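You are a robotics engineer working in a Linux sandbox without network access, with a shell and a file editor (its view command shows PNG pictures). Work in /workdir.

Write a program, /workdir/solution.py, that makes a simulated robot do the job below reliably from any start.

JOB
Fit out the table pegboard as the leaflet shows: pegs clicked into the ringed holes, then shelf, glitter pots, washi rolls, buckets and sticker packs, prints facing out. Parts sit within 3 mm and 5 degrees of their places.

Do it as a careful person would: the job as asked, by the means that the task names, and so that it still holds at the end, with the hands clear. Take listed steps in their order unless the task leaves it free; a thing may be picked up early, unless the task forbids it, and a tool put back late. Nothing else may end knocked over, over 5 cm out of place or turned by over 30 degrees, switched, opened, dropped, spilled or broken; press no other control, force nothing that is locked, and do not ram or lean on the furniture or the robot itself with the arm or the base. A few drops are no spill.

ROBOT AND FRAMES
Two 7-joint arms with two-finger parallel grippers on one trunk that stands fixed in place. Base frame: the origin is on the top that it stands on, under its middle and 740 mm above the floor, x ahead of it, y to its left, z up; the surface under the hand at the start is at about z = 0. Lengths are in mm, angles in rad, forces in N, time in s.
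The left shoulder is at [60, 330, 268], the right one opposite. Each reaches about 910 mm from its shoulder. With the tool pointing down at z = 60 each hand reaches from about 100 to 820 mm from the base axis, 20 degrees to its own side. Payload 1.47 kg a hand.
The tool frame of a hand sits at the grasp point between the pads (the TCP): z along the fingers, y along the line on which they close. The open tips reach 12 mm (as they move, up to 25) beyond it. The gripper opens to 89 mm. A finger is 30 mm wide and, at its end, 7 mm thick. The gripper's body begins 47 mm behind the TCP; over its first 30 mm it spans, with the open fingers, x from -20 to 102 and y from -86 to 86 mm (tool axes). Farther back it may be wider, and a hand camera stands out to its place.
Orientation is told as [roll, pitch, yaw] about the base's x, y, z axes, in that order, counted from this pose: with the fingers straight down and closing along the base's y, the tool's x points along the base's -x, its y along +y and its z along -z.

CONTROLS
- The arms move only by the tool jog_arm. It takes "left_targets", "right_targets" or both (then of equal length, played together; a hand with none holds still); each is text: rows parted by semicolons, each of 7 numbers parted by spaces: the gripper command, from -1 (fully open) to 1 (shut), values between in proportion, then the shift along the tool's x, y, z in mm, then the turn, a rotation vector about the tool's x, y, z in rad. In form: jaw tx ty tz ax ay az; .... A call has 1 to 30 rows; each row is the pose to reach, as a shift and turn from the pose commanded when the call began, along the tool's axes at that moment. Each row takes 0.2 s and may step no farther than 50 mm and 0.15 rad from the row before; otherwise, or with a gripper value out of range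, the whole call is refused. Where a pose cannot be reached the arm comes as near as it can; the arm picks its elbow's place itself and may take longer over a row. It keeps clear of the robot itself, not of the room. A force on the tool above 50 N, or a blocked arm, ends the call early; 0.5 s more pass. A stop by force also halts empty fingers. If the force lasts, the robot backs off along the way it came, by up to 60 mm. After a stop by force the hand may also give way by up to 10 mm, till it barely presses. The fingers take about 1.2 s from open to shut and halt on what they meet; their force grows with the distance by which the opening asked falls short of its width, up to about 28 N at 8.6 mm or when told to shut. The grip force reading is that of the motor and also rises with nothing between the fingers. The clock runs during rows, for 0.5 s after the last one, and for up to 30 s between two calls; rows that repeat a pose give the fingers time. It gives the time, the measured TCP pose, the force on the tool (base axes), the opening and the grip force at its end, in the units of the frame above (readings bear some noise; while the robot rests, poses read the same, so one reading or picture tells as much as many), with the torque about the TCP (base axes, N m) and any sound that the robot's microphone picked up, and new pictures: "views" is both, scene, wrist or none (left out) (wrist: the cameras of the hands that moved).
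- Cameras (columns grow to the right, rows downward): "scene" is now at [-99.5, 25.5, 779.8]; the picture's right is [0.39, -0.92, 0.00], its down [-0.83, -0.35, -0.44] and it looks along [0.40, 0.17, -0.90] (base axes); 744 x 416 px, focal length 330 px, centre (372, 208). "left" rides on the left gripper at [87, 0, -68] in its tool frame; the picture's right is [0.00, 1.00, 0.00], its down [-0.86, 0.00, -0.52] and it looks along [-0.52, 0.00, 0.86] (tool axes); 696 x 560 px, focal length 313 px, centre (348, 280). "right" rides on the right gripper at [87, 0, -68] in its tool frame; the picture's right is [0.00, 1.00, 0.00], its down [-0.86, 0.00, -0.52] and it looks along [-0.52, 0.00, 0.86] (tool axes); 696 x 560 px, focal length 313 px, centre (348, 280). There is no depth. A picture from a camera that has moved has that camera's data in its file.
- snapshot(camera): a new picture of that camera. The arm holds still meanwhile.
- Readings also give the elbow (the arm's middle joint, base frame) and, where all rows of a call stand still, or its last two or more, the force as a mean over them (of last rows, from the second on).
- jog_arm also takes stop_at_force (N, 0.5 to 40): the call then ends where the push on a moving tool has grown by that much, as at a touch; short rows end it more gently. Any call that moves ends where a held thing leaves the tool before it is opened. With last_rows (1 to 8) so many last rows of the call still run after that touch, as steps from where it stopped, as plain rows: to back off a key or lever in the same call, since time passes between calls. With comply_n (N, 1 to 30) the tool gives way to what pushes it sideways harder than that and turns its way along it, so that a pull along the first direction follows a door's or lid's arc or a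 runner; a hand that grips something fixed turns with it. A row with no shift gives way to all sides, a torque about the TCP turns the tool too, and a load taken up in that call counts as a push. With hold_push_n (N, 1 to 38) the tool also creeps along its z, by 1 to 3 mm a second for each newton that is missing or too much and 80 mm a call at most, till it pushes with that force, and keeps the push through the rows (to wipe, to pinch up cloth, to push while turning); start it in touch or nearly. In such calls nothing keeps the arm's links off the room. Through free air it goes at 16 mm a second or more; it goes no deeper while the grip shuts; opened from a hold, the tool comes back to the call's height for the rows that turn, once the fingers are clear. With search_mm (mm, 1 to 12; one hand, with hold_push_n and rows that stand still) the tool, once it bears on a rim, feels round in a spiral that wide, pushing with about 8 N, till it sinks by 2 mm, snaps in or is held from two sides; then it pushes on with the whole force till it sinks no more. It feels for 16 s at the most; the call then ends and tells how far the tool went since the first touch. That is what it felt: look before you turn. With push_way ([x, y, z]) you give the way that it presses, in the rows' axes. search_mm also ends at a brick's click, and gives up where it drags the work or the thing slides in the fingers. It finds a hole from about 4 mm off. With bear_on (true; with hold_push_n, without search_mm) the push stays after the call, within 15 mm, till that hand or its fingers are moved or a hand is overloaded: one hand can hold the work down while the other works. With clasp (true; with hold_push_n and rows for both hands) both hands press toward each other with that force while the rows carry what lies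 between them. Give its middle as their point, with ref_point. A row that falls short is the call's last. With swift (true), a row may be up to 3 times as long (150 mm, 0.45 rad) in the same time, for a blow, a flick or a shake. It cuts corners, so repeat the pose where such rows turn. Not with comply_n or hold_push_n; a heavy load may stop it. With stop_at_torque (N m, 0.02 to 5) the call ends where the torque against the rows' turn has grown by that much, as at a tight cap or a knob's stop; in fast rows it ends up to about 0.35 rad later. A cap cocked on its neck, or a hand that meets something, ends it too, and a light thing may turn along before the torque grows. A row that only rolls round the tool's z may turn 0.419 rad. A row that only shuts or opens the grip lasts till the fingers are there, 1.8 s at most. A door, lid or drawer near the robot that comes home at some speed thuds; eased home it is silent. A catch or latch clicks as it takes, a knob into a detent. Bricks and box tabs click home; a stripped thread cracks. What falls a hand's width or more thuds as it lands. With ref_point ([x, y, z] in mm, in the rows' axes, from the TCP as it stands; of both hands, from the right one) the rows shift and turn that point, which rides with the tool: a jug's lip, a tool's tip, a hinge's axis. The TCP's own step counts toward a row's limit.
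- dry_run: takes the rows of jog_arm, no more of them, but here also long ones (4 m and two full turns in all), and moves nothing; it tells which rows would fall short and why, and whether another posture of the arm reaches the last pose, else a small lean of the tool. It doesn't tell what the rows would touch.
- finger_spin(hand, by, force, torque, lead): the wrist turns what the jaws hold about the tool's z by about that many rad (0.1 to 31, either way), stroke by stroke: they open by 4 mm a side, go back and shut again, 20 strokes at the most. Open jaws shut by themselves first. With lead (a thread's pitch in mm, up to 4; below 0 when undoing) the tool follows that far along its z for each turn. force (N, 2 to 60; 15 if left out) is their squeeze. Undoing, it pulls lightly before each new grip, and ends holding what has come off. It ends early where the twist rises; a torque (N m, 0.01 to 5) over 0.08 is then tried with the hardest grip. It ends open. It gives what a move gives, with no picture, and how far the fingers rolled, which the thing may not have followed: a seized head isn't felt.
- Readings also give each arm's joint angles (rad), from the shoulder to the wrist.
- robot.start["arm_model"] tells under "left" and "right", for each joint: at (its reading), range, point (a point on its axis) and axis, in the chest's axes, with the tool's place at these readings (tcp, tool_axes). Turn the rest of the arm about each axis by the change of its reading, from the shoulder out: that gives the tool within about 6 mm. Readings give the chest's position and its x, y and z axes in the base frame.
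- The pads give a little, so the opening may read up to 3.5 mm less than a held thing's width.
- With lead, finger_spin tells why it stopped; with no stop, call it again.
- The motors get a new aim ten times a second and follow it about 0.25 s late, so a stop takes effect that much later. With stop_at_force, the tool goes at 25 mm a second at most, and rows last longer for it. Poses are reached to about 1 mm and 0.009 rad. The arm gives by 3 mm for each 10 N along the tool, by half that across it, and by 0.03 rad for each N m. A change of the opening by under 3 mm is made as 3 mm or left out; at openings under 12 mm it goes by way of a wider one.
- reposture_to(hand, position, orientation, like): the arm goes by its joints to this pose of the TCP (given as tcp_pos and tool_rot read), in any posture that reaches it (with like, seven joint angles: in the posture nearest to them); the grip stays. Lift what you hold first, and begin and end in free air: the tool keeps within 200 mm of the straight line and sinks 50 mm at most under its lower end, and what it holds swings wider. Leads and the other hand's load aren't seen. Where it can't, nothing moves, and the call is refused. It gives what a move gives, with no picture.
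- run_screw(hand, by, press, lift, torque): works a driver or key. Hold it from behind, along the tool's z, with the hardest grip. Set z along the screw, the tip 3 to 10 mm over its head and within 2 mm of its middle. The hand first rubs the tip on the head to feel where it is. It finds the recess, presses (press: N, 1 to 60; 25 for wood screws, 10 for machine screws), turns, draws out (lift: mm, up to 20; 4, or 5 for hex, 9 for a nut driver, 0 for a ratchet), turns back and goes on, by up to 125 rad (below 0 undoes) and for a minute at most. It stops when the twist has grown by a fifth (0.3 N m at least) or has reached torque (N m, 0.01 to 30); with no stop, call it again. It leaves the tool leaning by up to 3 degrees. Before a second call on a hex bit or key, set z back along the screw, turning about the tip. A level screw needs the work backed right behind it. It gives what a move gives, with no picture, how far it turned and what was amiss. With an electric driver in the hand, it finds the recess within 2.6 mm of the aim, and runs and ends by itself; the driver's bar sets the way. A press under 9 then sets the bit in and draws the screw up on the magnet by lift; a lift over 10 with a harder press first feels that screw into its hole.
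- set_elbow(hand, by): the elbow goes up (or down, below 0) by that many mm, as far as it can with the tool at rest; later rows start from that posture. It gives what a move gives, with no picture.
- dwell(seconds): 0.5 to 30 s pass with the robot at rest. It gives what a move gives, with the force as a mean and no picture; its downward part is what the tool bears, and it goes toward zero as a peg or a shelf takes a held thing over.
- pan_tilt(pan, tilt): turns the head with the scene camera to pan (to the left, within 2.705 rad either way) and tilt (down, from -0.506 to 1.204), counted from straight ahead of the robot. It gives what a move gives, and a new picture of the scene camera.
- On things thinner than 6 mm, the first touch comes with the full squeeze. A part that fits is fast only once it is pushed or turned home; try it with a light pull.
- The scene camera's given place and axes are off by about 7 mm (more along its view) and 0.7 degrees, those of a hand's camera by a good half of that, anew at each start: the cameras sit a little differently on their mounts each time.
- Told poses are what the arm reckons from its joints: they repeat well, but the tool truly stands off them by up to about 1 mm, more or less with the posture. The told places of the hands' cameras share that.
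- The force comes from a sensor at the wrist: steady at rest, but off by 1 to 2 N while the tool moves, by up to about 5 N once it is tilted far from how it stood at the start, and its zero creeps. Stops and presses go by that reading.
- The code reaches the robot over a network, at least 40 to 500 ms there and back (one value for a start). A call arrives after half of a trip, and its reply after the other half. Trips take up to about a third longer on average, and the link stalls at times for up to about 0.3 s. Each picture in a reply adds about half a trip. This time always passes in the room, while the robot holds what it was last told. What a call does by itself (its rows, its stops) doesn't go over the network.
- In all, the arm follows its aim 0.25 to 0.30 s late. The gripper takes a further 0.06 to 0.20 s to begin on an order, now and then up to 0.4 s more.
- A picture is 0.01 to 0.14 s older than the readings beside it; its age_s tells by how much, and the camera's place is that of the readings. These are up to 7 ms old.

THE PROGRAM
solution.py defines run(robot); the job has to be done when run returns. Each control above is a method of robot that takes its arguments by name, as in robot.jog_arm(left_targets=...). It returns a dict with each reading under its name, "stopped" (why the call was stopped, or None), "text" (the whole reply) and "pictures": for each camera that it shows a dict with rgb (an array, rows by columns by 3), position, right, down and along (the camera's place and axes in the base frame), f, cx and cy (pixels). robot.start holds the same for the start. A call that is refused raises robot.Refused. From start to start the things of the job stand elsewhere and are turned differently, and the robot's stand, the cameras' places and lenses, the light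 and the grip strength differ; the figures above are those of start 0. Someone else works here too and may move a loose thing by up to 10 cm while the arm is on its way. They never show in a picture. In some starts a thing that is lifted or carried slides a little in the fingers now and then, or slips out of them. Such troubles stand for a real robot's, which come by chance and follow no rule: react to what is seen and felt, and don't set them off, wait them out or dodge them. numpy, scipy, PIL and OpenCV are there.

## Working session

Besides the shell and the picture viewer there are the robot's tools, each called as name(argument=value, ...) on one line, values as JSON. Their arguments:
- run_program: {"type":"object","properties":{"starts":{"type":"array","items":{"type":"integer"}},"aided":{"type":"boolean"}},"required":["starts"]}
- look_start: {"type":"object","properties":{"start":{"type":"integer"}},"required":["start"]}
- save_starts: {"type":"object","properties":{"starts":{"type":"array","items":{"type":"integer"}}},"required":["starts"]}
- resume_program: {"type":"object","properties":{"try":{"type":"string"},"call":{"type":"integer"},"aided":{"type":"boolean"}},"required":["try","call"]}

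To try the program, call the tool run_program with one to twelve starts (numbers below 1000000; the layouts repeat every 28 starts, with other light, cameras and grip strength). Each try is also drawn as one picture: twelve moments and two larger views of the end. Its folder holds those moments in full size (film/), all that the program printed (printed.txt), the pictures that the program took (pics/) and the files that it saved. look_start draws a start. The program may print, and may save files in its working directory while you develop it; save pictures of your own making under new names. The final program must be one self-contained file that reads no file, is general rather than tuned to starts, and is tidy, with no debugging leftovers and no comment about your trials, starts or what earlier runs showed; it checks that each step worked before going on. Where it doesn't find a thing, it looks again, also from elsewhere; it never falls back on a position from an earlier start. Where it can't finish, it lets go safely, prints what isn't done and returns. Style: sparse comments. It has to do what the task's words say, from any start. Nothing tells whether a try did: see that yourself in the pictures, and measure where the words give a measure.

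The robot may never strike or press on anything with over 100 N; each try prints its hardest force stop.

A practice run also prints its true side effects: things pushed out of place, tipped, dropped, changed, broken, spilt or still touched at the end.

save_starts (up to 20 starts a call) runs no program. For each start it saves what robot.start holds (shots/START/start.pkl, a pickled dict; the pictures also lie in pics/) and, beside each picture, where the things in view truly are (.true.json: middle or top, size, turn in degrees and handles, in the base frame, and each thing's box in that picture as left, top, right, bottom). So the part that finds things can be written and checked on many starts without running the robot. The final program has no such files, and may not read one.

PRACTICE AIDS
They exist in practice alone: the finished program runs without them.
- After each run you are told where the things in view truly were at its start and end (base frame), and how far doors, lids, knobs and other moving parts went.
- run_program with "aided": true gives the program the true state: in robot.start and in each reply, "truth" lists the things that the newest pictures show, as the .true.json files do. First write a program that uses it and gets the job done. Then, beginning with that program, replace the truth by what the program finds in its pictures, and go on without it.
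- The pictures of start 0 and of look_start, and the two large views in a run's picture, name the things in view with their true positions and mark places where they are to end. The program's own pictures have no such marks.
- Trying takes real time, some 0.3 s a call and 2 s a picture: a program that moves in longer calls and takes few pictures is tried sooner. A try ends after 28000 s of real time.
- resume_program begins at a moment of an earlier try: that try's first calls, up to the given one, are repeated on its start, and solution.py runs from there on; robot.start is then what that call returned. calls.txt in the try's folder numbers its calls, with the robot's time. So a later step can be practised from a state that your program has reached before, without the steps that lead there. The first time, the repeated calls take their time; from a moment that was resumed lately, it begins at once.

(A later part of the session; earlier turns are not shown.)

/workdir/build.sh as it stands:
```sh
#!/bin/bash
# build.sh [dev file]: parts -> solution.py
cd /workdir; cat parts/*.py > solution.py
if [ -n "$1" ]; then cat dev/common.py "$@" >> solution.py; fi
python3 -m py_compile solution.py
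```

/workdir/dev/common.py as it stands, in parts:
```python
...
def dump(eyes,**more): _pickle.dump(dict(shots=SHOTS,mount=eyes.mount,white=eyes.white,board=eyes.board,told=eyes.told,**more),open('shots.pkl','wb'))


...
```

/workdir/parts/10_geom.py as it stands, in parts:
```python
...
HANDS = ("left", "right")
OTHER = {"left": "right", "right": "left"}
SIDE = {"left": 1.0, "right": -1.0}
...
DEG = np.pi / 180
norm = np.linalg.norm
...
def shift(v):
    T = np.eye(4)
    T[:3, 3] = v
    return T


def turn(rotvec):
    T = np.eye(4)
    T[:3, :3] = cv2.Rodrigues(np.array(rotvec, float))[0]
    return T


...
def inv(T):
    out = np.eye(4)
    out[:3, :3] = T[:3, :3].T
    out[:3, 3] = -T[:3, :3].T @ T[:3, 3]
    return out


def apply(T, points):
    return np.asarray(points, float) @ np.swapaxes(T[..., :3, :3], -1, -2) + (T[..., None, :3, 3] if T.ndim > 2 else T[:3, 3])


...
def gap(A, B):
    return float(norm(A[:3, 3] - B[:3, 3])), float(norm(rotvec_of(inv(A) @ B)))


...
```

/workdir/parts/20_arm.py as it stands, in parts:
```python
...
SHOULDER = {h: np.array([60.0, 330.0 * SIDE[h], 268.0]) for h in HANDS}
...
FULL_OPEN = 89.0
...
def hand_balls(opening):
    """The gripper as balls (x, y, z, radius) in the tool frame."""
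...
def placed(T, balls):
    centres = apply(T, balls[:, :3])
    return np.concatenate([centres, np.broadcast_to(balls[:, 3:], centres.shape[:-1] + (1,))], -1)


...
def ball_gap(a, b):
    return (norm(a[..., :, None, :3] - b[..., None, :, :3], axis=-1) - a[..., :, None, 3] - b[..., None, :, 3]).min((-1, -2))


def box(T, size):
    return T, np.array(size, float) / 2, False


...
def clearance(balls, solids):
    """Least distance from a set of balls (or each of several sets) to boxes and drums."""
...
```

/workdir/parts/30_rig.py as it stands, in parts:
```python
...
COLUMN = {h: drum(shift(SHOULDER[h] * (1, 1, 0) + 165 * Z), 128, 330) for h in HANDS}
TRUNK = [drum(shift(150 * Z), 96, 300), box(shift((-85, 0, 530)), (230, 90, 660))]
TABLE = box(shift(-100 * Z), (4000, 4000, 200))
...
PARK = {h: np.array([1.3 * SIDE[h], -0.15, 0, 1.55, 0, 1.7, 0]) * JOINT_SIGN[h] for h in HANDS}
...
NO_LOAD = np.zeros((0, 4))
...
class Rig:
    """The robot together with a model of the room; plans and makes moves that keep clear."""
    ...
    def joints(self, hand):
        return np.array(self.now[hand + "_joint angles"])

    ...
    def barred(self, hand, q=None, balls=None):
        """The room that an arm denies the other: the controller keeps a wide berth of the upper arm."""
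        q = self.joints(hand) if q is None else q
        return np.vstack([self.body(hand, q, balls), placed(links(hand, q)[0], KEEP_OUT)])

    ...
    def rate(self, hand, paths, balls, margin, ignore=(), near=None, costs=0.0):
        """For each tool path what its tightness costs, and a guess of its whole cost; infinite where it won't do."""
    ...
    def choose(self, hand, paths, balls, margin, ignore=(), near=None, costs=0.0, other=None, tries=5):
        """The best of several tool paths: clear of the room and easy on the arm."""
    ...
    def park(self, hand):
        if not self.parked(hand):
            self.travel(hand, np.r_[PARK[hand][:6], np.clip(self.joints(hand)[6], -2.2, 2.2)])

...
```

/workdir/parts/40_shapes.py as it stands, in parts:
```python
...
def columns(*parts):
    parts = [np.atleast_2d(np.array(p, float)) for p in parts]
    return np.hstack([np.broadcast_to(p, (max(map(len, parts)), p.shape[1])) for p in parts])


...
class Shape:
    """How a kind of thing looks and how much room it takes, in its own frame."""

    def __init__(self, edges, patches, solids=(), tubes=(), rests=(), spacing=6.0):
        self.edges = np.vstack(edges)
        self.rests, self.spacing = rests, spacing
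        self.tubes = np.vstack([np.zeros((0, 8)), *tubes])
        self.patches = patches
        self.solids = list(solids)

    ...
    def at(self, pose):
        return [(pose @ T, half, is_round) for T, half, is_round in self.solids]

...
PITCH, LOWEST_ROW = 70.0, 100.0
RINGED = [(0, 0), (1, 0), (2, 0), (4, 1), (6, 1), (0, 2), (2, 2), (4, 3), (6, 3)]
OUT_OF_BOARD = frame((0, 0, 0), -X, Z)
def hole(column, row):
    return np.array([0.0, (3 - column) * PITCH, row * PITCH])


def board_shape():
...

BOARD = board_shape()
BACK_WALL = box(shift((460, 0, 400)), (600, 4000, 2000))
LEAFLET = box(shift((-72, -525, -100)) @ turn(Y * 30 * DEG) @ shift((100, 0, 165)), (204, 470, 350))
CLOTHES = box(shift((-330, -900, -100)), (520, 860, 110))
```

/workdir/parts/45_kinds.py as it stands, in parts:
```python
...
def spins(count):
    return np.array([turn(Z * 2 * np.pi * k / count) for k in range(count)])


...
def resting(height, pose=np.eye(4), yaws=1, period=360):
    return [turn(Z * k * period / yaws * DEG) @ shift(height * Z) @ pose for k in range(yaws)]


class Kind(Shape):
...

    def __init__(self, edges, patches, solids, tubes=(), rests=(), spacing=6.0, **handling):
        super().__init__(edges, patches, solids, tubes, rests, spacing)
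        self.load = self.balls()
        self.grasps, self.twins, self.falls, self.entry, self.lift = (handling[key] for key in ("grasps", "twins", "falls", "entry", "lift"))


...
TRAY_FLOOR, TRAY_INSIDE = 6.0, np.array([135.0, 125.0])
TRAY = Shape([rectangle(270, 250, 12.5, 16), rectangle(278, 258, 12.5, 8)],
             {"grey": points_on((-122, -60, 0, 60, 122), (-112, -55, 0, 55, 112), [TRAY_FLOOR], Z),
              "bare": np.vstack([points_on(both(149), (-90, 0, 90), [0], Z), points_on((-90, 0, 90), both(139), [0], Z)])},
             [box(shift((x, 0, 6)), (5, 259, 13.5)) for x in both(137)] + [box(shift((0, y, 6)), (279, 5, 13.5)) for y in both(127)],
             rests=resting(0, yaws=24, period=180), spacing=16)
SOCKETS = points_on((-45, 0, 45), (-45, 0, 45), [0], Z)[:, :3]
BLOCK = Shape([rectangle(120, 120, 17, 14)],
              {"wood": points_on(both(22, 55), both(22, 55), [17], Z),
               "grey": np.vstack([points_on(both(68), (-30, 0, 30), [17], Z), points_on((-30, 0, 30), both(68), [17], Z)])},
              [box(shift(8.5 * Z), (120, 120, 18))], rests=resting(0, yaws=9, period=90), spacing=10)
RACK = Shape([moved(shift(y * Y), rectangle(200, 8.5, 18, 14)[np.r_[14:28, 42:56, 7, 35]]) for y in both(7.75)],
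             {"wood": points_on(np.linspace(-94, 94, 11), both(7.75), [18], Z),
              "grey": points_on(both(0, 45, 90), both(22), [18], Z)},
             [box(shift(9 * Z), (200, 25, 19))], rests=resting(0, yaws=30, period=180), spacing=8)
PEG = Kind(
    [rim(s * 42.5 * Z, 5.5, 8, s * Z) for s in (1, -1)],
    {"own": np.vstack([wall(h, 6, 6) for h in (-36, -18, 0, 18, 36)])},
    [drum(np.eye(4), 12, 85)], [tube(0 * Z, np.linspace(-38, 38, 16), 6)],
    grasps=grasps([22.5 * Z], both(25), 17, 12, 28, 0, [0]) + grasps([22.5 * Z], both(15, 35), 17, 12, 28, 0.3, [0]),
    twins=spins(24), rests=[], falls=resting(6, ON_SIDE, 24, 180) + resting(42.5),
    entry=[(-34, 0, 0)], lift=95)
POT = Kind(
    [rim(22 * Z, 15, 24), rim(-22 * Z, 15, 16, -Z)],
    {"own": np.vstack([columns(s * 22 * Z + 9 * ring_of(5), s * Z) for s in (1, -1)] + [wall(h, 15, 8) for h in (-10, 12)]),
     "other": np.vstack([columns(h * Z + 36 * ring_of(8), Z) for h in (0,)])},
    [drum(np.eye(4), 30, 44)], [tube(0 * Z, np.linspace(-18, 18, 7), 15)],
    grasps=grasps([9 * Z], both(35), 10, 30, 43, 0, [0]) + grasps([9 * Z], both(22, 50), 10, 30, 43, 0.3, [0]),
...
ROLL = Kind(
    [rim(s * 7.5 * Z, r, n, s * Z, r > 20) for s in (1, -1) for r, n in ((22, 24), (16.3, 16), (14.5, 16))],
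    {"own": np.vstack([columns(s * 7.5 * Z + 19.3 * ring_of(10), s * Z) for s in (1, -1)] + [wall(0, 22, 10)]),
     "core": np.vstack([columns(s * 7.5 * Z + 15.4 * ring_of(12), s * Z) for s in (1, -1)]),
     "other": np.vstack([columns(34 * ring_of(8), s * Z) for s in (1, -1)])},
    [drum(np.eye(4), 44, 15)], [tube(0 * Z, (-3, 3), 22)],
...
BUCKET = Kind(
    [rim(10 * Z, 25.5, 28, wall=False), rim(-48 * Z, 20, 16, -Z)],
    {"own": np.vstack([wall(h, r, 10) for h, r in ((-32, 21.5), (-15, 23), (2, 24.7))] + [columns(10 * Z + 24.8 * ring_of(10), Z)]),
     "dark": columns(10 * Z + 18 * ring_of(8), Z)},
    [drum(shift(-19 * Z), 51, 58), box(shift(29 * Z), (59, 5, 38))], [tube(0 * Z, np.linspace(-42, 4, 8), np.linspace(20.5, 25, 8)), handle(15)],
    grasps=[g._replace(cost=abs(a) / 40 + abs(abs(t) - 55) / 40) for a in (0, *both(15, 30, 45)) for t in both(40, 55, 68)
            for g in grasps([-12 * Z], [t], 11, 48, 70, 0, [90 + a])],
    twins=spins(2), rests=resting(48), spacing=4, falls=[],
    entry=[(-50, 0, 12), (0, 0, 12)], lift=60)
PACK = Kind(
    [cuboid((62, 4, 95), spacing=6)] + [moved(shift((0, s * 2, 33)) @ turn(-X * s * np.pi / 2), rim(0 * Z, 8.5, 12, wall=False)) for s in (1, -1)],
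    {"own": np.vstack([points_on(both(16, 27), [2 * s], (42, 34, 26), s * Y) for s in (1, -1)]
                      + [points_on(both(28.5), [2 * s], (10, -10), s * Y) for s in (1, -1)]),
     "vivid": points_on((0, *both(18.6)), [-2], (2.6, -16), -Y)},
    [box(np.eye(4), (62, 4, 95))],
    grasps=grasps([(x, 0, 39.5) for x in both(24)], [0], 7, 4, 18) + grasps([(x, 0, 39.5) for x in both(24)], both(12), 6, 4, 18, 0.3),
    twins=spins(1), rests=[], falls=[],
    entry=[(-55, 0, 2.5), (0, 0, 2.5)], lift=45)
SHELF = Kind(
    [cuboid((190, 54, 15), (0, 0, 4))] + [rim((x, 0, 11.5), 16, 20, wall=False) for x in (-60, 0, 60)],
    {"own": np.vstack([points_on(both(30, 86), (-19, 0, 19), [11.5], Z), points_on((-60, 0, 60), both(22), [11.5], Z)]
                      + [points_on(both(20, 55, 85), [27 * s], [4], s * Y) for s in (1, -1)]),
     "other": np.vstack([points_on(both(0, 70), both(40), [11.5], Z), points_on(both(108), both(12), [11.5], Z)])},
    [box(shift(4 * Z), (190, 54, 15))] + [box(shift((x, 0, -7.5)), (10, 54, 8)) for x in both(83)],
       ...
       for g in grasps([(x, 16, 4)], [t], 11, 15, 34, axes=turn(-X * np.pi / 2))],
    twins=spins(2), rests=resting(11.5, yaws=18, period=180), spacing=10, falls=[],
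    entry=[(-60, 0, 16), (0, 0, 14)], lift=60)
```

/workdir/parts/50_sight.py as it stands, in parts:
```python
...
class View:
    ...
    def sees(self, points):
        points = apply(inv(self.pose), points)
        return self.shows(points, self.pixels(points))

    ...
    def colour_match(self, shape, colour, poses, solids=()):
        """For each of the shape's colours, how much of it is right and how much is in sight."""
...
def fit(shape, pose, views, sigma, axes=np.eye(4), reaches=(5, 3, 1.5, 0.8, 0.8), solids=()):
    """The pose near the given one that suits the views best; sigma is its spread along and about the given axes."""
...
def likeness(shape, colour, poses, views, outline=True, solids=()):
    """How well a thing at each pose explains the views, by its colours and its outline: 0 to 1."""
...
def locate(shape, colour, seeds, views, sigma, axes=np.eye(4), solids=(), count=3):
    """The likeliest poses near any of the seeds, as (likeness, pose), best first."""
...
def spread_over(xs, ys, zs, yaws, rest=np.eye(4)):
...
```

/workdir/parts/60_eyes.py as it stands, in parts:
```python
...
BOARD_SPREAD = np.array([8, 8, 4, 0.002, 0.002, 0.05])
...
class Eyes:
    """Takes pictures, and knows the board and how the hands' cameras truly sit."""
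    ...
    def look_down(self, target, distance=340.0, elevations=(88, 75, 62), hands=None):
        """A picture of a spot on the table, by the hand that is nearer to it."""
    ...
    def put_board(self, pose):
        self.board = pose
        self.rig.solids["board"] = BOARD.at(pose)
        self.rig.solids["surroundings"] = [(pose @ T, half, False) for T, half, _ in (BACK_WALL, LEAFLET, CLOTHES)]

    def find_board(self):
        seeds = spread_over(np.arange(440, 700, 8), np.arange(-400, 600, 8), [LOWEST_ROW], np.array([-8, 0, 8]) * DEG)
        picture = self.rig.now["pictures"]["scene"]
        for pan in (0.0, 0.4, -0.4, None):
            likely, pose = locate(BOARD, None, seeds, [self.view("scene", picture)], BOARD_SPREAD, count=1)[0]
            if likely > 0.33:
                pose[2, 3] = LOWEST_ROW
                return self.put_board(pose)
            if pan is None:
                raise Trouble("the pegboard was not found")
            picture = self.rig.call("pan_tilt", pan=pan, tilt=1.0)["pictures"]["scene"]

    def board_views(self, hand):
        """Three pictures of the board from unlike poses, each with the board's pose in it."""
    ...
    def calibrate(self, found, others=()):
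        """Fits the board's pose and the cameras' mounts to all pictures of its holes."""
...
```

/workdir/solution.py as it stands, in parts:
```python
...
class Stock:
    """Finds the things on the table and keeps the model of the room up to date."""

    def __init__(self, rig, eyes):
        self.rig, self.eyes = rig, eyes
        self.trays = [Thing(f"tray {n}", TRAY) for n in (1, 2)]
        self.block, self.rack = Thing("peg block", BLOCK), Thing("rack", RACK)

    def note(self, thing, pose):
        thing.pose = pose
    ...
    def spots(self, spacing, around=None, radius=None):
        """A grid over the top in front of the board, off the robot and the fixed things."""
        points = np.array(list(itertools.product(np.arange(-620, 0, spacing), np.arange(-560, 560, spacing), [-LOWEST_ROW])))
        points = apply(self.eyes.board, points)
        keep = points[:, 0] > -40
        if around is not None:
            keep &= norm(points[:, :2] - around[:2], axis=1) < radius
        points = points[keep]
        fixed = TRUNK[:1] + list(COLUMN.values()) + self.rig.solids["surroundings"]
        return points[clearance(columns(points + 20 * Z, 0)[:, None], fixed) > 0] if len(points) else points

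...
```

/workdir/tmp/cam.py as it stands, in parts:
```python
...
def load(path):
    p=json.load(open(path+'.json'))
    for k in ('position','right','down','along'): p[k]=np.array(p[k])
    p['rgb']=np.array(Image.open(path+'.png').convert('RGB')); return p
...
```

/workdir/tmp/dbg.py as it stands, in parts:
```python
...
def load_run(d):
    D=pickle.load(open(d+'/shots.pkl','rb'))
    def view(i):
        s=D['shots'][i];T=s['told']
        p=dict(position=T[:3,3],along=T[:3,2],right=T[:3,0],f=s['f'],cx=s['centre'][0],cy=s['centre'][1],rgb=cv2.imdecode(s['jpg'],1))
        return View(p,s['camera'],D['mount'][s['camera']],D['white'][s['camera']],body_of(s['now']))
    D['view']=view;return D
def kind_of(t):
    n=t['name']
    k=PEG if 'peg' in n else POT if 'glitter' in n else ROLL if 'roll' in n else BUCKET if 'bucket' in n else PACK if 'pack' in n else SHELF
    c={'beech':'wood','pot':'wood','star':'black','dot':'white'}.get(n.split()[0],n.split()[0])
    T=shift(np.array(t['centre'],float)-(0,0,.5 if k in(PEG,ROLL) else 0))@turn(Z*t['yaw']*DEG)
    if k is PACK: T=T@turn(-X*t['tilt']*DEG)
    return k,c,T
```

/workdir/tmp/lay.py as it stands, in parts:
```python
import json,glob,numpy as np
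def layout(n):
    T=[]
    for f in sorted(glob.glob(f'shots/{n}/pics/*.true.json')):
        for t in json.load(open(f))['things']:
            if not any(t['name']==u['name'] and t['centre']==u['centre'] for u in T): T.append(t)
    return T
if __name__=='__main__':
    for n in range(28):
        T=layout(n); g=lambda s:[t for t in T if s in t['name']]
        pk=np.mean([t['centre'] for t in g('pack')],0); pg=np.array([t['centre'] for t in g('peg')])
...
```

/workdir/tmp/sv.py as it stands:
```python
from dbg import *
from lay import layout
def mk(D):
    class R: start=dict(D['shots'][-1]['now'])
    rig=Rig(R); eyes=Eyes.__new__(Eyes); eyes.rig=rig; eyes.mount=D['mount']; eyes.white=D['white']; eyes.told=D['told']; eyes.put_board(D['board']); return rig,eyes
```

```bash
cd /workdir && cat > parts/70_stock.py <<'E'
# ---------------------------------------------------------------- what lies where

class Thing:
    """Something on the table. A part has a place: its pose on the board, or on the shelf for a pot."""

    def __init__(self, name, kind, colour=None, place=None):
        self.name, self.kind, self.colour, self.place = name, kind, colour, place
        self.pose = None
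        self.done = False


def leaflet():
    """The parts in the order in which they go on."""
    def on(column, row, out, up, pose):
        return shift(hole(column, row) + (-out, 0, up)) @ pose

    across = turn(-Z * np.pi / 2)
    parts = [Thing(f"peg {n + 1}", PEG, "wood", on(*ring, PEG_OUT - 42.5, 0, OUT_OF_BOARD)) for n, ring in enumerate(RINGED)]
    parts.append(Thing("shelf", SHELF, "wood", on(1, 2, 30, 9.5, across)))
    parts += [Thing(f"{colour} pot", POT, colour, shift((x, 0, 24.5))) for colour, x in (("gold", -60), ("pink", 0), ("blue", 60))]
    parts += [Thing(f"{colour} roll", ROLL, colour, on(n, 0, 38, -8.5, OUT_OF_BOARD)) for n, colour in enumerate(("black", "pink", "teal"))]
    parts += [Thing(f"{colour} bucket", BUCKET, colour, on(n, 1, 42.5, -39, across)) for colour, n in (("teal", 4), ("red", 6))]
    parts += [Thing(f"{name} pack", PACK, colour, on(n, 3, 28, -35.5, across)) for name, colour, n in (("star", "black", 4), ("dot", "white", 6))]
    return parts


PEG_OUT = 65.0
RESTING = np.array([4, 4, 0.3, 0.006, 0.006, 0.1])
LEANING = np.array([4, 4, 2.5, 0.04, 0.04, 0.1])


class Stock:
    """Finds the things on the table and keeps the model of the room up to date."""

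    def __init__(self, rig, eyes):
        self.rig, self.eyes = rig, eyes
        self.trays = [Thing(f"tray {n}", TRAY) for n in (1, 2)]
        self.block, self.rack = Thing("peg block", BLOCK), Thing("rack", RACK)
        self.parts = leaflet()
        self.shelf = self.of(SHELF)[0]

    def of(self, kind):
        return [part for part in self.parts if part.kind is kind]

    def goal(self, part):
        return (self.shelf.pose if part.kind is POT else self.eyes.board) @ part.place

    def note(self, thing, pose):
        thing.pose = pose
        self.rig.solids[thing.name] = [] if pose is None else thing.kind.at(pose)
        self.rig.solids["floors"] = [TABLE] + [box(t.pose, (*TRAY_INSIDE * 2, TRAY_FLOOR * 2)) for t in self.trays if t.pose is not None]

    def floor(self, points):
        height = np.zeros(len(points))
        for tray in self.trays:
            if tray.pose is not None:
                height[(abs(apply(inv(tray.pose), points)[:, :2]) < TRAY_INSIDE).all(1)] = TRAY_FLOOR
        return height

    def hiders(self, *things):
        return self.rig.room(("floors", "surroundings", "unknown", "board", *(thing.name for thing in (*things, *self.trays))))

    def spots(self, spacing, around=None, radius=None):
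        """A grid over the top in front of the board, off the robot and the fixed things."""
        points = np.array(list(itertools.product(np.arange(-620, 0, spacing), np.arange(-560, 560, spacing), [-LOWEST_ROW])))
        points = apply(self.eyes.board, points)
        keep = points[:, 0] > -40
        if around is not None:
            keep &= norm(points[:, :2] - around[:2], axis=1) < radius
        fixed = TRUNK[:1] + list(COLUMN.values()) + self.rig.solids["surroundings"]
        return points[keep & (clearance(columns(points + 20 * Z, 0)[:, None], fixed) > 0)]

    def seeds(self, thing, around=None, radius=None):
        """The poses in which a thing may rest."""
        kind = thing.kind
        if kind is PACK:
            leans = [turn(Z * yaw) @ turn(-X * 7 * DEG) @ shift(47.5 * Z) for yaw in (0, np.pi)]
            return np.array([self.rack.pose @ shift((x, y, 0)) @ T for x in range(-80, 81, 4) for y in (-3, 0, 3) for T in leans])
        points = self.spots(kind.spacing, around, radius)
        if kind is not TRAY:
            points = points[clearance(columns(points + 14 * Z, 0)[:, None], self.hiders(thing)) > 0]
        points[:, 2] = 0 if kind is TRAY else self.floor(points)
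        poses = np.tile(np.array(kind.rests), (len(points), 1, 1))
        poses[:, :3, 3] += np.repeat(points, len(kind.rests), 0)
        return poses

    def find(self, thing, views, seeds):
        """Looks for a thing near the seeds; notes it and says so where it is found."""
        kind, hiders = thing.kind, self.hiders(thing)
        spread = LEANING if kind in (SHELF, PACK) else RESTING
        found = locate(kind, thing.colour, seeds, views, spread, solids=hiders) if len(seeds) and views else []
        if not found:
            return False
        likely, pose = found[0]
        if kind is BUCKET:
            turned = pose @ spins(72)[:36]
            pose = fit(kind, turned[likeness(kind, thing.colour, turned, views).argmax()], views, spread, reaches=(2, 1.2, 0.8, 0.8), solids=hiders)
            likely = likeness(kind, thing.colour, pose[None], views, True, hiders)[0]
        thing.likely = likely
        if likely > kind.sure:
            self.note(thing, pose)
        return likely > kind.sure

    def take_stock(self, views):
        """Seeks all that has not been found yet; returns what is still missing."""
        for tray in self.trays:
            if tray.pose is None:
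                seeds = self.seeds(tray)
                for known in (t.pose for t in self.trays if t.pose is not None):
                    seeds = seeds[norm(seeds[:, :2, 3] - known[:2, 3], axis=1) > 220]
                self.find(tray, views, seeds)
        things = [self.block, self.shelf, *self.of(ROLL), *self.of(BUCKET), *self.of(POT), self.rack, *self.of(PACK)]
        for thing in things:
            if thing.pose is None and not (thing.kind is PACK and self.rack.pose is None):
                if self.find(thing, views, self.seeds(thing)) and thing is self.block:
                    for peg, socket in zip(self.of(PEG), SOCKETS):
                        self.note(peg, thing.pose @ shift(socket + 42.5 * Z))
        return [thing for thing in self.trays + things if thing.pose is None]

    def survey(self):
        rig, eyes = self.rig, self.eyes
        eyes.find_board()
        rig.solids["unknown"] = [box(shift((400, 0, 0)), (900, 3000, 230))]
        boards, views = [], []
        for hand in ("right", "left"):
            rig.park(OTHER[hand])
            boards += eyes.board_views(hand)
            for out in (190, 400):
                target = apply(eyes.board, (-out, 260 * SIDE[hand], 15 - LOWEST_ROW))
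                views += filter(None, [eyes.look_down(target, hands=[hand])])
        eyes.calibrate(boards, views)
        unseen = self.spots(50)
        for _ in range(8):
            missing = self.take_stock(views)
            if not missing:
                break
            shown = sum(view.sees(unseen) / np.maximum(norm(unseen - view.pose[:3, 3], axis=1) / 400, 1) ** 4 for view in views)
            need = np.exp(-2 * shown - (norm(apply(inv(eyes.board), unseen)[:, :2] + (300, 0), axis=1) / 520) ** 4)
            target = unseen[(np.exp(-(norm(unseen[:, None] - unseen, axis=2) / 110) ** 2) @ need).argmax()]
            view = eyes.look_down(target, elevations=(70, 55, 88))
            views += filter(None, [view])
            unseen = unseen if view else unseen[norm(unseen - target, axis=1) > 120]
        del rig.solids["unknown"]

    def confirm(self, part, view):
        """Fits a loose part afresh in a close view; False where it is not there."""
        hiders = self.hiders(part)
        spread = LEANING if part.kind in (SHELF, PACK) else RESTING
        pose = fit(part.kind, part.pose, [view], spread, reaches=(4, 2.5, 1.5, 0.8, 0.8), solids=hiders)
        part.likely = likeness(part.kind, part.colour, pose[None], [view], True, hiders)[0]
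        if part.likely > part.kind.sure:
            self.note(part, pose)
        return part.likely > part.kind.sure
E
cat > parts/80_plan.py <<'E'
# ---------------------------------------------------------------- choosing hands and grasps

Plan = namedtuple("Plan", "cost hand grasp move")
Meeting = namedtuple("Meeting", "cost give take grasp")
APPROACH, WITHDRAW, MARGIN = 75.0, 70.0, 2.0


def back(T, distance):
    return T @ shift(-distance * Z)


class Planner:
    """Finds how a part gets from where it is to its place: in one hand, by passing it on, or by setting it down."""

    def __init__(self, rig, stock):
        self.rig, self.stock = rig, stock
        self.failed = []

    def parked(self, hand):
        return self.rig.barred(hand, self.rig.joints(hand) if self.rig.parked(hand) else PARK[hand], hand_balls(FULL_OPEN))

    def costs(self, hand, paths):
        """Paths like those that failed come last."""
        costs = np.zeros(len(paths))
        for failed_hand, T in self.failed:
            alike = (norm(paths[:, :, :3, 3] - T[:3, 3], axis=2) < 15) & ((paths[:, :, :3, :3] * T[:3, :3]).sum((2, 3)) > 2.85)
            costs += 2.0 * alike.any(1) * (failed_hand == hand)
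        return costs

    def pick_paths(self, part, pose, grasp):
        up = pose[:3, 2] if pose[2, 2] > 0.95 else Z
        return np.array([[back(T, APPROACH), T, shift(up * part.kind.lift) @ T] for T in pose @ part.kind.twins @ grasp.pose])

    def place_paths(self, part, grasp):
        board = self.stock.eyes.board[:3, :3]
        tools = self.stock.goal(part) @ part.kind.twins @ grasp.pose
        return np.array([[shift(board @ offset) @ T for offset in part.kind.entry] + [T, back(T, WITHDRAW)] for T in tools])

    def guess(self, hand, part, grasp, paths):
        return grasp.cost + self.rig.rate(hand, paths, hand_balls(grasp.gape), MARGIN, [part.name], costs=self.costs(hand, paths))[1].min()

    def move(self, hand, part, grasp, paths, near=None):
        return self.rig.choose(hand, paths, hand_balls(grasp.gape), MARGIN, [part.name], near, self.costs(hand, paths), self.parked(OTHER[hand]))

    def placing(self, hand, part, grasp, near=None):
        return self.move(hand, part, grasp, self.place_paths(part, grasp), near)

    def placers(self, part):
        """(guessed cost, hand, grasp) for each way in which the part can be held while it goes on."""
        ways = [(self.guess(hand, part, g, self.place_paths(part, g)), hand, g) for hand in HANDS for g in part.kind.grasps]
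        return sorted((way for way in ways if np.isfinite(way[0])), key=lambda way: way[0])

    def pickers(self, part, pose, among=None):
        among = among or [(0, hand, g) for hand in HANDS for g in part.kind.grasps]
        ways = [(cost + self.guess(hand, part, g, self.pick_paths(part, pose, g)), hand, g) for cost, hand, g in among]
        return sorted((way for way in ways if np.isfinite(way[0])), key=lambda way: way[0])

    def direct(self, part, pose, placers):
        best = None
        for guess, hand, grasp in self.pickers(part, pose, placers)[:10] if placers else ():
            if best and guess > best.cost - 0.3:
                break
            pick = self.move(hand, part, grasp, self.pick_paths(part, pose, grasp))
            place = pick and self.placing(hand, part, grasp, pick.last)
            if place and (best is None or pick.cost + place.cost + 2 * grasp.cost < best.cost):
                best = Plan(pick.cost + place.cost + 2 * grasp.cost, hand, grasp, pick)
        return best

    def meeting(self, hand, part, grasp, placers):
        """Where and how the other hand can take the part over."""
        taker, pairs = OTHER[hand], []
        held = [placed(back(grasp.pose, d), hand_balls(w)) for d, w in ((0, grasp.width), (0, grasp.gape), (25, grasp.gape), (60, grasp.gape))]
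        for cost, _, wanted in (way for way in placers if way[1] == taker):
            for twin in part.kind.twins:
                T = twin @ wanted.pose
                taking = [placed(back(T, d), hand_balls(w)) for d, w in ((0, wanted.width), (0, wanted.gape), (30, wanted.gape), (60, wanted.gape))]
                room = min(ball_gap(np.vstack(held), taking[0]), ball_gap(held[0], np.vstack(taking)))
                if room > 4:
                    pairs.append((cost + max(14 - room, 0) / 5, wanted._replace(pose=T)))
        spots = [shift((x, y, z)) for x, y, z in itertools.product((300, 370), (0, -90, 90), (240,))]
        poses = np.array([spot @ spin for spot in spots for spin in spins(12)])
        gives = np.array([[T, back(T, WITHDRAW)] for T in poses @ grasp.pose])
        holding = np.vstack([hand_balls(grasp.gape), placed(inv(grasp.pose), part.kind.load)])
        give_guess = self.rig.rate(hand, gives, holding, 25, [part.name], costs=self.costs(hand, gives))[1]
        for cost, wanted in sorted(pairs, key=lambda pair: pair[0])[:4]:
            takes = np.array([[back(T, APPROACH), T] for T in poses @ wanted.pose])
            guess = give_guess + self.rig.rate(taker, takes, hand_balls(wanted.gape), 25, [part.name], costs=self.costs(taker, takes))[1]
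            for n in np.argsort(guess)[:min(4, np.isfinite(guess).sum())]:
                give = self.rig.choose(hand, gives[n:n + 1], holding, 25, [part.name], other=self.parked(taker))
                take = give and self.rig.choose(taker, takes[n:n + 1], hand_balls(wanted.gape), 25, [part.name],
                                                other=self.rig.barred(hand, give.first, NO_LOAD))
                if take and self.placing(taker, part, wanted, take.last):
                    return Meeting(cost + give.cost + take.cost, give, take, wanted)
        return None

    def passed(self, part, pose, placers):
        takers = {hand for _, hand, _ in placers}
        for _, hand, grasp in [way for way in self.pickers(part, pose) if OTHER[way[1]] in takers][:8]:
            pick = self.move(hand, part, grasp, self.pick_paths(part, pose, grasp))
            meeting = pick and self.meeting(hand, part, grasp, placers)
            if meeting:
                return Plan(pick.cost + meeting.cost, hand, grasp, pick)
        return None

    def onward(self, part, pose, placers):
        return self.direct(part, pose, placers) or part.kind is SHELF and self.passed(part, pose, placers) or None

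    def staging(self, hand, part, grasp, placers):
        """A move that sets the part down on a free spot from which it can go on, and its pose there."""
        stock, kind = self.stock, part.kind
        spots = stock.spots(30)
        spots = spots[(spots[:, 0] > 150) & (spots[:, 0] < stock.eyes.board[0, 3] - 130)]
        spots[:, 2] = stock.floor(spots)
        poses = np.array([shift(spot) @ rest for spot in spots for rest in kind.stands])
        room = clearance(placed(poses, kind.load), self.rig.room(("floors", part.name)))
        far = np.max([norm(poses[:, :2, 3] - SHOULDER[h][:2], axis=1) for h in HANDS], 0)
        order = np.argsort(far / 100 + np.maximum(55 - room, 0) / 12 + 1e3 * (room < 14))[:(room >= 14).sum()]
        for _ in range(10):
            if not len(order):
                break
            pose = poses[order[0]]
            put = self.move(hand, part, grasp, self.pick_paths(part, pose, grasp)[:, ::-1])
            if put and self.onward(part, pose, placers):
                return put
            alike = (norm(poses[order, :3, 3] - pose[:3, 3], axis=1) < 70) & (abs(poses[order, :3, 0] @ pose[:3, 0]) > 0.8)
            order = order[~alike]
        return None

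    def fetching(self, part):
        """How to pick the part up."""
        placers = self.placers(part)
        plan = self.onward(part, part.pose, placers)
        if plan:
            return plan
        for cost, hand, grasp in self.pickers(part, part.pose)[:8]:
            pick = self.move(hand, part, grasp, self.pick_paths(part, part.pose, grasp))
            if pick and self.staging(hand, part, grasp, placers):
                return Plan(cost + 10, hand, grasp, pick)
        return None
E
python3 - <<'E'
s=open('parts/40_shapes.py').read()
s=s.replace("rests=(), spacing=6.0):","rests=(), spacing=6.0, sure=0.5):").replace("self.rests, self.spacing = rests, spacing","self.rests, self.spacing, self.sure = rests, spacing, sure")
open('parts/40_shapes.py','w').write(s)
s=open('parts/45_kinds.py').read()
s=s.replace("rests=(), spacing=6.0, **handling):","rests=(), spacing=6.0, sure=0.6, stands=None, **handling):").replace("tubes, rests, spacing)\n","tubes, rests, spacing, sure)\n        self.stands = stands or rests\n")
s=s.replace("spacing=4, falls","spacing=4, sure=0.5, stands=resting(48, yaws=6, period=180), falls")
s=s.replace("spacing=10, falls","spacing=10, sure=0.67, stands=resting(11.5, yaws=6, period=180), falls")
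s=s.replace("twins=spins(24), rests=[], falls","twins=spins(24), rests=[], sure=0.45, falls")
s=s.replace("twins=spins(1), rests=[], falls","twins=spins(1), rests=[], sure=0.45, falls")
s=s.replace("period=90), spacing=10)","period=90), spacing=10, sure=0.65)")
open('parts/45_kinds.py','w').write(s)
E
./build.sh; cat > tmp/t.py <<'E'
from sv import *
for n in map(int,sys.argv[1:]):
    D=load_run(f'runs/013_start{n}'); V=[D['view'](i) for i,s in enumerate(D['shots']) if s['tag']=='table']
    rig,eyes=mk(D); S=Stock(rig,eyes); t0=time.time(); miss=S.take_stock(V); L=layout(n)
    print(n,f'{time.time()-t0:.0f}s',[m.name for m in miss],' '.join(f'{t.name[:6]}:{t.likely:.2f}' for t in S.trays+[S.block,S.rack]+S.parts if hasattr(t,'likely')))
    o=''
    for t in L:
        k,c,T=kind_of(t); ps=[p for p in S.of(k) if p.colour==c and p.pose is not None]
        if not ps: continue
        p=min(ps,key=lambda p:norm((p.pose-T)[:3,3])); a=min(gap(p.pose@tw,T)[1] for tw in k.twins)
        o+=f' {p.name[:6]} {norm((p.pose-T)[:3,3]):.1f}'+(f'/{a/DEG:.1f}°' if len(k.twins)<3 else '')
    print('   ',o)
    pickle.dump({t.name:t.pose for t in S.trays+[S.block,S.rack]+S.parts},open(f'tmp/st{n}.pkl','wb'))
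E
python3 tmp/t.py 0 4 17 > tmp/o1 & python3 tmp/t.py 19 21 24 > tmp/o2; wait; cat tmp/o1 tmp/o2
```

```text
0 44s [] tray 1:0.77 tray 2:0.66 peg bl:0.76 rack:0.61 shelf:0.84 gold p:0.87 pink p:0.89 blue p:0.84 black :0.91 pink r:0.92 teal r:0.90 teal b:0.67 red bu:0.64 star p:0.72 dot pa:0.78
     shelf 1.3/2.0° gold p 0.8 pink p 0.5 blue p 0.8 black  2.6 pink r 1.7 teal r 2.3 teal b 1.9/1.8° red bu 0.7/6.5° star p 3.8/1.8° dot pa 2.4/0.5° peg 9 1.1 peg 6 0.7 peg 3 1.3 peg 8 0.8 peg 5 0.8
4 46s [] tray 1:0.76 tray 2:0.64 peg bl:0.72 rack:0.58 shelf:0.87 gold p:0.70 pink p:0.75 blue p:0.77 black :0.78 pink r:0.83 teal r:0.89 teal b:0.68 red bu:0.67 star p:0.66 dot pa:0.76
     shelf 2.7/0.8° gold p 1.3 pink p 0.4 blue p 1.8 black  2.2 pink r 2.4 teal r 2.5 teal b 1.6/6.1° red bu 3.6/0.7° star p 3.4/0.5° dot pa 3.3/0.7° peg 3 2.0 peg 2 2.2 peg 1 1.6 peg 6 2.0 peg 5 2.2
17 44s ['star pack', 'dot pack'] tray 1:0.74 tray 2:0.78 peg bl:0.81 rack:0.56 shelf:0.77 gold p:0.85 pink p:0.70 blue p:0.86 black :0.88 pink r:0.88 teal r:0.92 teal b:0.66 red bu:0.68 star p:0.44 dot pa:0.44
     shelf 2.2/0.4° gold p 0.7 pink p 0.8 blue p 0.6 black  1.6 pink r 1.1 teal r 1.3 teal b 1.2/1.6° red bu 0.9/1.6° peg 3 0.6 peg 2 0.6 peg 1 0.7 peg 6 0.6 peg 5 0.7
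19 28s [] tray 1:0.74 tray 2:0.67 peg bl:0.75 rack:0.66 shelf:0.82 gold p:0.76 pink p:0.89 blue p:0.81 black :0.76 pink r:0.90 teal r:0.88 teal b:0.63 red bu:0.70 star p:0.70 dot pa:0.82
     shelf 1.8/2.2° gold p 0.7 pink p 0.6 blue p 1.2 black  1.9 pink r 1.6 teal r 2.0 teal b 3.4/2.9° red bu 1.8/0.3° star p 2.2/0.3° dot pa 1.6/1.7° peg 3 1.0 peg 2 0.8 peg 1 0.8 peg 6 1.7 peg 5 0.6
21 48s [] tray 1:0.79 tray 2:0.68 peg bl:0.73 rack:0.65 shelf:0.86 gold p:0.72 pink p:0.80 blue p:0.85 black :0.88 pink r:0.87 teal r:0.92 teal b:0.72 red bu:0.67 star p:0.72 dot pa:0.77
     shelf 1.5/0.5° gold p 1.0 pink p 0.7 blue p 0.3 black  1.3 pink r 1.6 teal r 1.3 teal b 3.1/2.0° red bu 1.3/0.4° star p 2.6/0.7° dot pa 1.4/0.8° peg 9 0.5 peg 6 0.5 peg 3 0.4 peg 8 0.4 peg 5 0.4
24 31s ['teal roll'] tray 1:0.78 tray 2:0.58 peg bl:0.78 rack:0.71 shelf:0.85 gold p:0.70 pink p:0.79 blue p:0.73 black :0.87 pink r:0.91 teal r:0.46 teal b:0.64 red bu:0.70 star p:0.69 dot pa:0.71
     shelf 4.5/2.7° gold p 1.6 pink p 0.8 blue p 1.2 black  3.5 pink r 2.2 teal b 1.8/1.0° red bu 1.7/0.9° star p 4.7/2.2° dot pa 2.1/0.4° peg 9 1.1 peg 6 0.7 peg 3 1.1 peg 8 1.1 peg 5 0.7
```

```bash
cd /workdir && cat > tmp/mkworld.py <<'E'
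from sv import *
W={}
for n in range(28):
    st=pickle.load(open(f'shots/{n}/start.pkl','rb'))
    class R: start=st
    rig=Rig(R); eyes=Eyes(rig); eyes.find_board(); b=eyes.board[:3,3]
    W[n]=shift((526 if b[0]<551 else 576,round((b[1]-30)/50)*50+30,100)); print(n,b[:2].round(),W[n][:2,3],end='; ')
pickle.dump(W,open('tmp/boards.pkl','wb'))
E
python3 tmp/mkworld.py
cat >> tmp/sv.py <<'E'
def world(n):
    st=pickle.load(open(f'shots/{n}/start.pkl','rb'))
    class R: start=st
    rig=Rig(R); eyes=Eyes(rig); eyes.put_board(pickle.load(open('tmp/boards.pkl','rb'))[n]); S=Stock(rig,eyes); L=layout(n)
    for h in HANDS: rig.now={**rig.now,h+'_joint angles':list(PARK[h])}
    pegs=[t for t in L if 'peg' in t['name']]; B=shift((*pegs[4]['centre'][:2],6))@turn(Z*(pegs[4]['yaw']-90)*DEG)
    S.note(S.block,B); S.note(S.trays[0],B@shift((-57.5,-45,-6)))
    for p,s in zip(S.of(PEG),SOCKETS): S.note(p,B@shift(s+42.5*Z))
    pk=[t for t in L if 'pack' in t['name']]; c=np.mean([t['centre'] for t in pk],0); K=shift((c[0],c[1],6))@turn(Z*pk[0]['yaw']*DEG)@shift((0,-4,0))
    S.note(S.rack,K); S.note(S.trays[1],K@turn(Z*np.pi/2)@shift((-101,0,-6)))
    for t in L:
        k,c,T=kind_of(t)
        if k is not PEG: S.note([p for p in S.of(k) if p.colour==c][0],T)
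    return rig,eyes,S
E
cat > tmp/pl.py <<'E'
from sv import *
kinds=sys.argv[1].split(',')
for n in map(int,sys.argv[2:]):
    rig,eyes,S=world(n); P=Planner(rig,S); o=f'{n} yc{eyes.board[1,3]:.0f}:'
    for p in S.parts:
        if p.pose is None: continue
        if kinds==['all'] or any(k in p.name for k in kinds):
            t0=time.time(); pl=P.fetching(p)
            how='-' if not pl else 'S' if pl.cost>10 and not P.onward(p,p.pose,P.placers(p)) else ''
            o+=f' {p.name.replace(" ","")[:7]} '+(f'{how}{pl.hand[0]}{pl.cost:.1f}g{[g is pl.grasp for g in p.kind.grasps].index(True)}' if pl else 'NONE')+f'({time.time()-t0:.0f}s)'
        S.note(p,S.goal(p))
    print(o,flush=True)
E
python3 tmp/pl.py all 0 4 > tmp/o1 & python3 tmp/pl.py all 19 21 > tmp/o2; wait; cat tmp/o1 tmp/o2
```

```text
0 [573. 119.] [576. 130.]; 1 [591. 132.] [576. 130.]; 2 [573. -72.] [576. -70.]; Traceback (most recent call last):
  File "/workdir/solution.py", line 290, in call
    reply = getattr(self.robot, control)(**arguments)
            ~~~~~~~^^^^^^^^^^^^^^^^^^^^^
AttributeError: type object 'R' has no attribute 'pan_tilt'

During handling of the above exception, another exception occurred:

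Traceback (most recent call last):
  File "/workdir/tmp/mkworld.py", line 6, in <module>
    rig=Rig(R); eyes=Eyes(rig); eyes.find_board(); b=eyes.board[:3,3]
                                ~~~~~~~~~~~~~~~^^
  File "/workdir/solution.py", line 1115, in find_board
    picture = self.rig.call("pan_tilt", pan=pan, tilt=1.0)["pictures"]["scene"]
              ~~~~~~~~~~~~~^^^^^^^^^^^^^^^^^^^^^^^^^^^^^^^
  File "/workdir/solution.py", line 291, in call
    except self.robot.Refused as refusal:
           ^^^^^^^^^^^^^^^^^^
AttributeError: type object 'R' has no attribute 'Refused'
Traceback (most recent call last):
  File "/workdir/tmp/pl.py", line 4, in <module>
    rig,eyes,S=world(n); P=Planner(rig,S); o=f'{n} yc{eyes.board[1,3]:.0f}:'
               ~~~~~^^^
  File "/workdir/tmp/sv.py", line 9, in world
    rig=Rig(R); eyes=Eyes(rig); eyes.put_board(pickle.load(open('tmp/boards.pkl','rb'))[n]); S=Stock(rig,eyes); L=layout(n)
                                                           ~~~~^^^^^^^^^^^^^^^^^^^^^^^
FileNotFoundError: [Errno 2] No such file or directory: 'tmp/boards.pkl'
Traceback (most recent call last):
  File "/workdir/tmp/pl.py", line 4, in <module>
    rig,eyes,S=world(n); P=Planner(rig,S); o=f'{n} yc{eyes.board[1,3]:.0f}:'
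               ~~~~~^^^
  File "/workdir/tmp/sv.py", line 9, in world
    rig=Rig(R); eyes=Eyes(rig); eyes.put_board(pickle.load(open('tmp/boards.pkl','rb'))[n]); S=Stock(rig,eyes); L=layout(n)
                                                           ~~~~^^^^^^^^^^^^^^^^^^^^^^^
FileNotFoundError: [Errno 2] No such file or directory: 'tmp/boards.pkl'
```

```bash
cd /workdir && cat > tmp/mkworld.py <<'E'
from sv import *
W={}
for n in range(28):
    st=pickle.load(open(f'shots/{n}/start.pkl','rb'))
    class R: start=st
    rig=Rig(R); eyes=Eyes(rig)
    seeds = spread_over(np.arange(440, 700, 8), np.arange(-400, 600, 8), [LOWEST_ROW], np.array([-8, 0, 8]) * DEG)
    v=eyes.view("scene", st['pictures']['scene'])
    f=locate(BOARD, None, seeds, [v], BOARD_SPREAD, count=1); l,p=f[0]; b=p[:3,3]
    c=v.colour_match(BOARD,None,p[None])[:,:,0]
    W[n]=shift((526 if b[0]<551 else 576,round((b[1]-30)/50)*50+30,100)); print(n,round(l,2),b[:2].round(),W[n][:2,3],(c[:,0]/(c[:,1]+1e-9)),c[:,1].mean().round(2))
pickle.dump(W,open('tmp/boards.pkl','wb'))
E
python3 tmp/mkworld.py
```

```text
0 0.56 [573. 119.] [576. 130.] [0.19 1.   0.91 0.96] 0.66
1 0.35 [591. 132.] [576. 130.] [0.04 0.72 1.   1.  ] 0.8
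2 0.37 [573. -72.] [576. -70.] [0.04 0.93 0.96 1.  ] 0.91
3 0.32 [570. 130.] [576. 130.] [0.   1.   0.94 0.76] 0.64
4 0.41 [ 594. -165.] [ 576. -170.] [0.01 0.97 1.   1.  ] 0.94
5 0.44 [587. 122.] [576. 130.] [0.02 1.   1.   1.  ] 0.9
6 0.37 [574. -59.] [576. -70.] [0.   0.96 0.98 0.98] 0.91
7 0.61 [ 511. -116.] [ 526. -120.] [0.3  1.   0.96 1.  ] 0.92
8 0.33 [572. 229.] [576. 230.] [0. 1. 1. 1.] 0.68
9 0.35 [576. 328.] [576. 330.] [0.06 0.87 0.98 0.98] 0.89
10 0.57 [580. 235.] [576. 230.] [0.29 1.   1.   0.97] 0.73
11 0.37 [578. 230.] [576. 230.] [0.   0.97 1.   0.97] 0.81
12 0.36 [584. 128.] [576. 130.] [0.   1.   1.   0.89] 0.91
13 0.37 [583. 225.] [576. 230.] [0.03 0.91 1.   1.  ] 0.84
14 0.46 [574.  87.] [576.  80.] [0.05 1.   0.96 0.99] 0.9
15 0.31 [576. 222.] [576. 230.] [0.   0.97 1.   1.  ] 0.87
16 0.4 [573. 127.] [576. 130.] [0.01 1.   0.92 0.98] 0.72
17 0.28 [572. 199.] [576. 180.] [0.   0.75 0.81 0.89] 0.78
18 0.41 [ 515. -127.] [ 526. -120.] [0.04 0.95 0.98 0.99] 0.95
19 0.44 [511. 383.] [526. 380.] [0.06 0.96 1.   0.98] 0.94
20 0.32 [ 575. -168.] [ 576. -170.] [0.   0.97 1.   1.  ] 0.97
21 0.36 [565.  36.] [576.  30.] [0.01 0.91 0.95 0.97] 0.7
22 0.5 [521. 385.] [526. 380.] [0.12 0.99 1.   1.  ] 1.0
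23 0.35 [578. 342.] [576. 330.] [0.   0.96 1.   1.  ] 1.0
24 0.32 [517. 385.] [526. 380.] [0.   0.96 1.   1.  ] 0.91
25 0.31 [519. 127.] [526. 130.] [0.   0.89 0.99 1.  ] 1.0
26 0.34 [573.  33.] [576.  30.] [0.01 1.   1.   1.  ] 0.91
27 0.34 [573. -66.] [576. -70.] [0.   0.94 0.99 1.  ] 0.92
```

```bash
cd /workdir && python3 - <<'E'
s=open('parts/40_shapes.py').read()
s=s.replace('''BOARD = board_shape()
''','''BOARD = board_shape()
BOARD_AFAR = Shape([BOARD.edges], {"dark": columns([hole(*place) for place in itertools.product(range(7), range(4))], -X),
                                   "yellow": BOARD.patches["yellow"], "white": BOARD.patches["white"]})
''')
open('parts/40_shapes.py','w').write(s)
s=open('parts/60_eyes.py').read()
s=s.replace('locate(BOARD, None, seeds, [self.view("scene", picture)]','locate(BOARD_AFAR, None, seeds, [self.view("scene", picture)]').replace("if likely > 0.33:","if likely > 0.5:")
open('parts/60_eyes.py','w').write(s)
E
./build.sh; sed -i 's/f=locate(BOARD, /f=locate(BOARD_AFAR, /; s/c=v.colour_match(BOARD,/f2=locate(BOARD_AFAR,None,seeds[norm(seeds[:,:2,3]-b[:2],axis=1)>45],[v],BOARD_SPREAD,count=1)[0]; c=v.colour_match(BOARD_AFAR,/; s/print(n,round(l,2)/print(n,round(l,2),round(f2[0],2)/' tmp/mkworld.py; python3 tmp/mkworld.py
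```

```text
0 0.69 0.55 [574. 119.] [576. 130.] [1.   0.91 0.96] 0.64
1 0.49 0.46 [594. 133.] [576. 130.] [0.78 1.   1.  ] 0.79
2 0.54 0.48 [573. -72.] [576. -70.] [0.95 0.96 1.  ] 0.92
3 0.54 0.42 [569. 129.] [576. 130.] [1.   0.94 0.76] 0.64
4 0.65 0.57 [ 595. -165.] [ 576. -170.] [0.98 1.   1.  ] 0.93
5 0.67 0.58 [585. 122.] [576. 130.] [1. 1. 1.] 0.89
6 0.63 0.55 [573. -60.] [576. -70.] [0.97 0.98 0.98] 0.89
7 0.7 0.63 [ 512. -116.] [ 526. -120.] [1.   0.96 1.  ] 0.92
8 0.57 0.52 [572. 229.] [576. 230.] [1. 1. 1.] 0.68
9 0.47 0.49 [572. 257.] [576. 280.] [0.94 0.9  0.9 ] 0.85
10 0.63 0.65 [582. 376.] [576. 380.] [1.   0.97 0.97] 0.68
11 0.64 0.55 [578. 230.] [576. 230.] [0.98 1.   0.97] 0.82
12 0.62 0.54 [583. 128.] [576. 130.] [1.   1.   0.89] 0.9
13 0.54 0.47 [584. 225.] [576. 230.] [0.92 1.   1.  ] 0.85
14 0.65 0.56 [575.  87.] [576.  80.] [1.   0.96 0.99] 0.92
15 0.55 0.5 [574. 222.] [576. 230.] [0.98 1.   1.  ] 0.87
16 0.63 0.51 [575. 128.] [576. 130.] [1.   0.92 0.98] 0.72
17 0.5 0.47 [564. 337.] [576. 330.] [0.74 0.98 1.  ] 0.93
18 0.6 0.51 [ 515. -127.] [ 526. -120.] [0.93 0.98 0.99] 0.95
19 0.61 0.57 [512. 383.] [526. 380.] [0.98 1.   0.98] 0.93
20 0.56 0.5 [ 574. -167.] [ 576. -170.] [0.98 0.99 1.  ] 0.97
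21 0.59 0.49 [565.  36.] [576.  30.] [0.91 0.95 0.97] 0.7
22 0.64 0.57 [521. 385.] [526. 380.] [0.99 1.   1.  ] 1.0
23 0.6 0.54 [581. 343.] [576. 330.] [0.97 1.   1.  ] 1.0
24 0.55 0.53 [521. 387.] [526. 380.] [0.98 1.   1.  ] 0.92
25 0.52 0.47 [517. 127.] [526. 130.] [0.9  0.98 1.  ] 1.0
26 0.56 0.5 [571.  33.] [576.  30.] [1. 1. 1.] 0.9
27 0.59 0.54 [571. -66.] [576. -70.] [0.96 0.99 1.  ] 0.92
```

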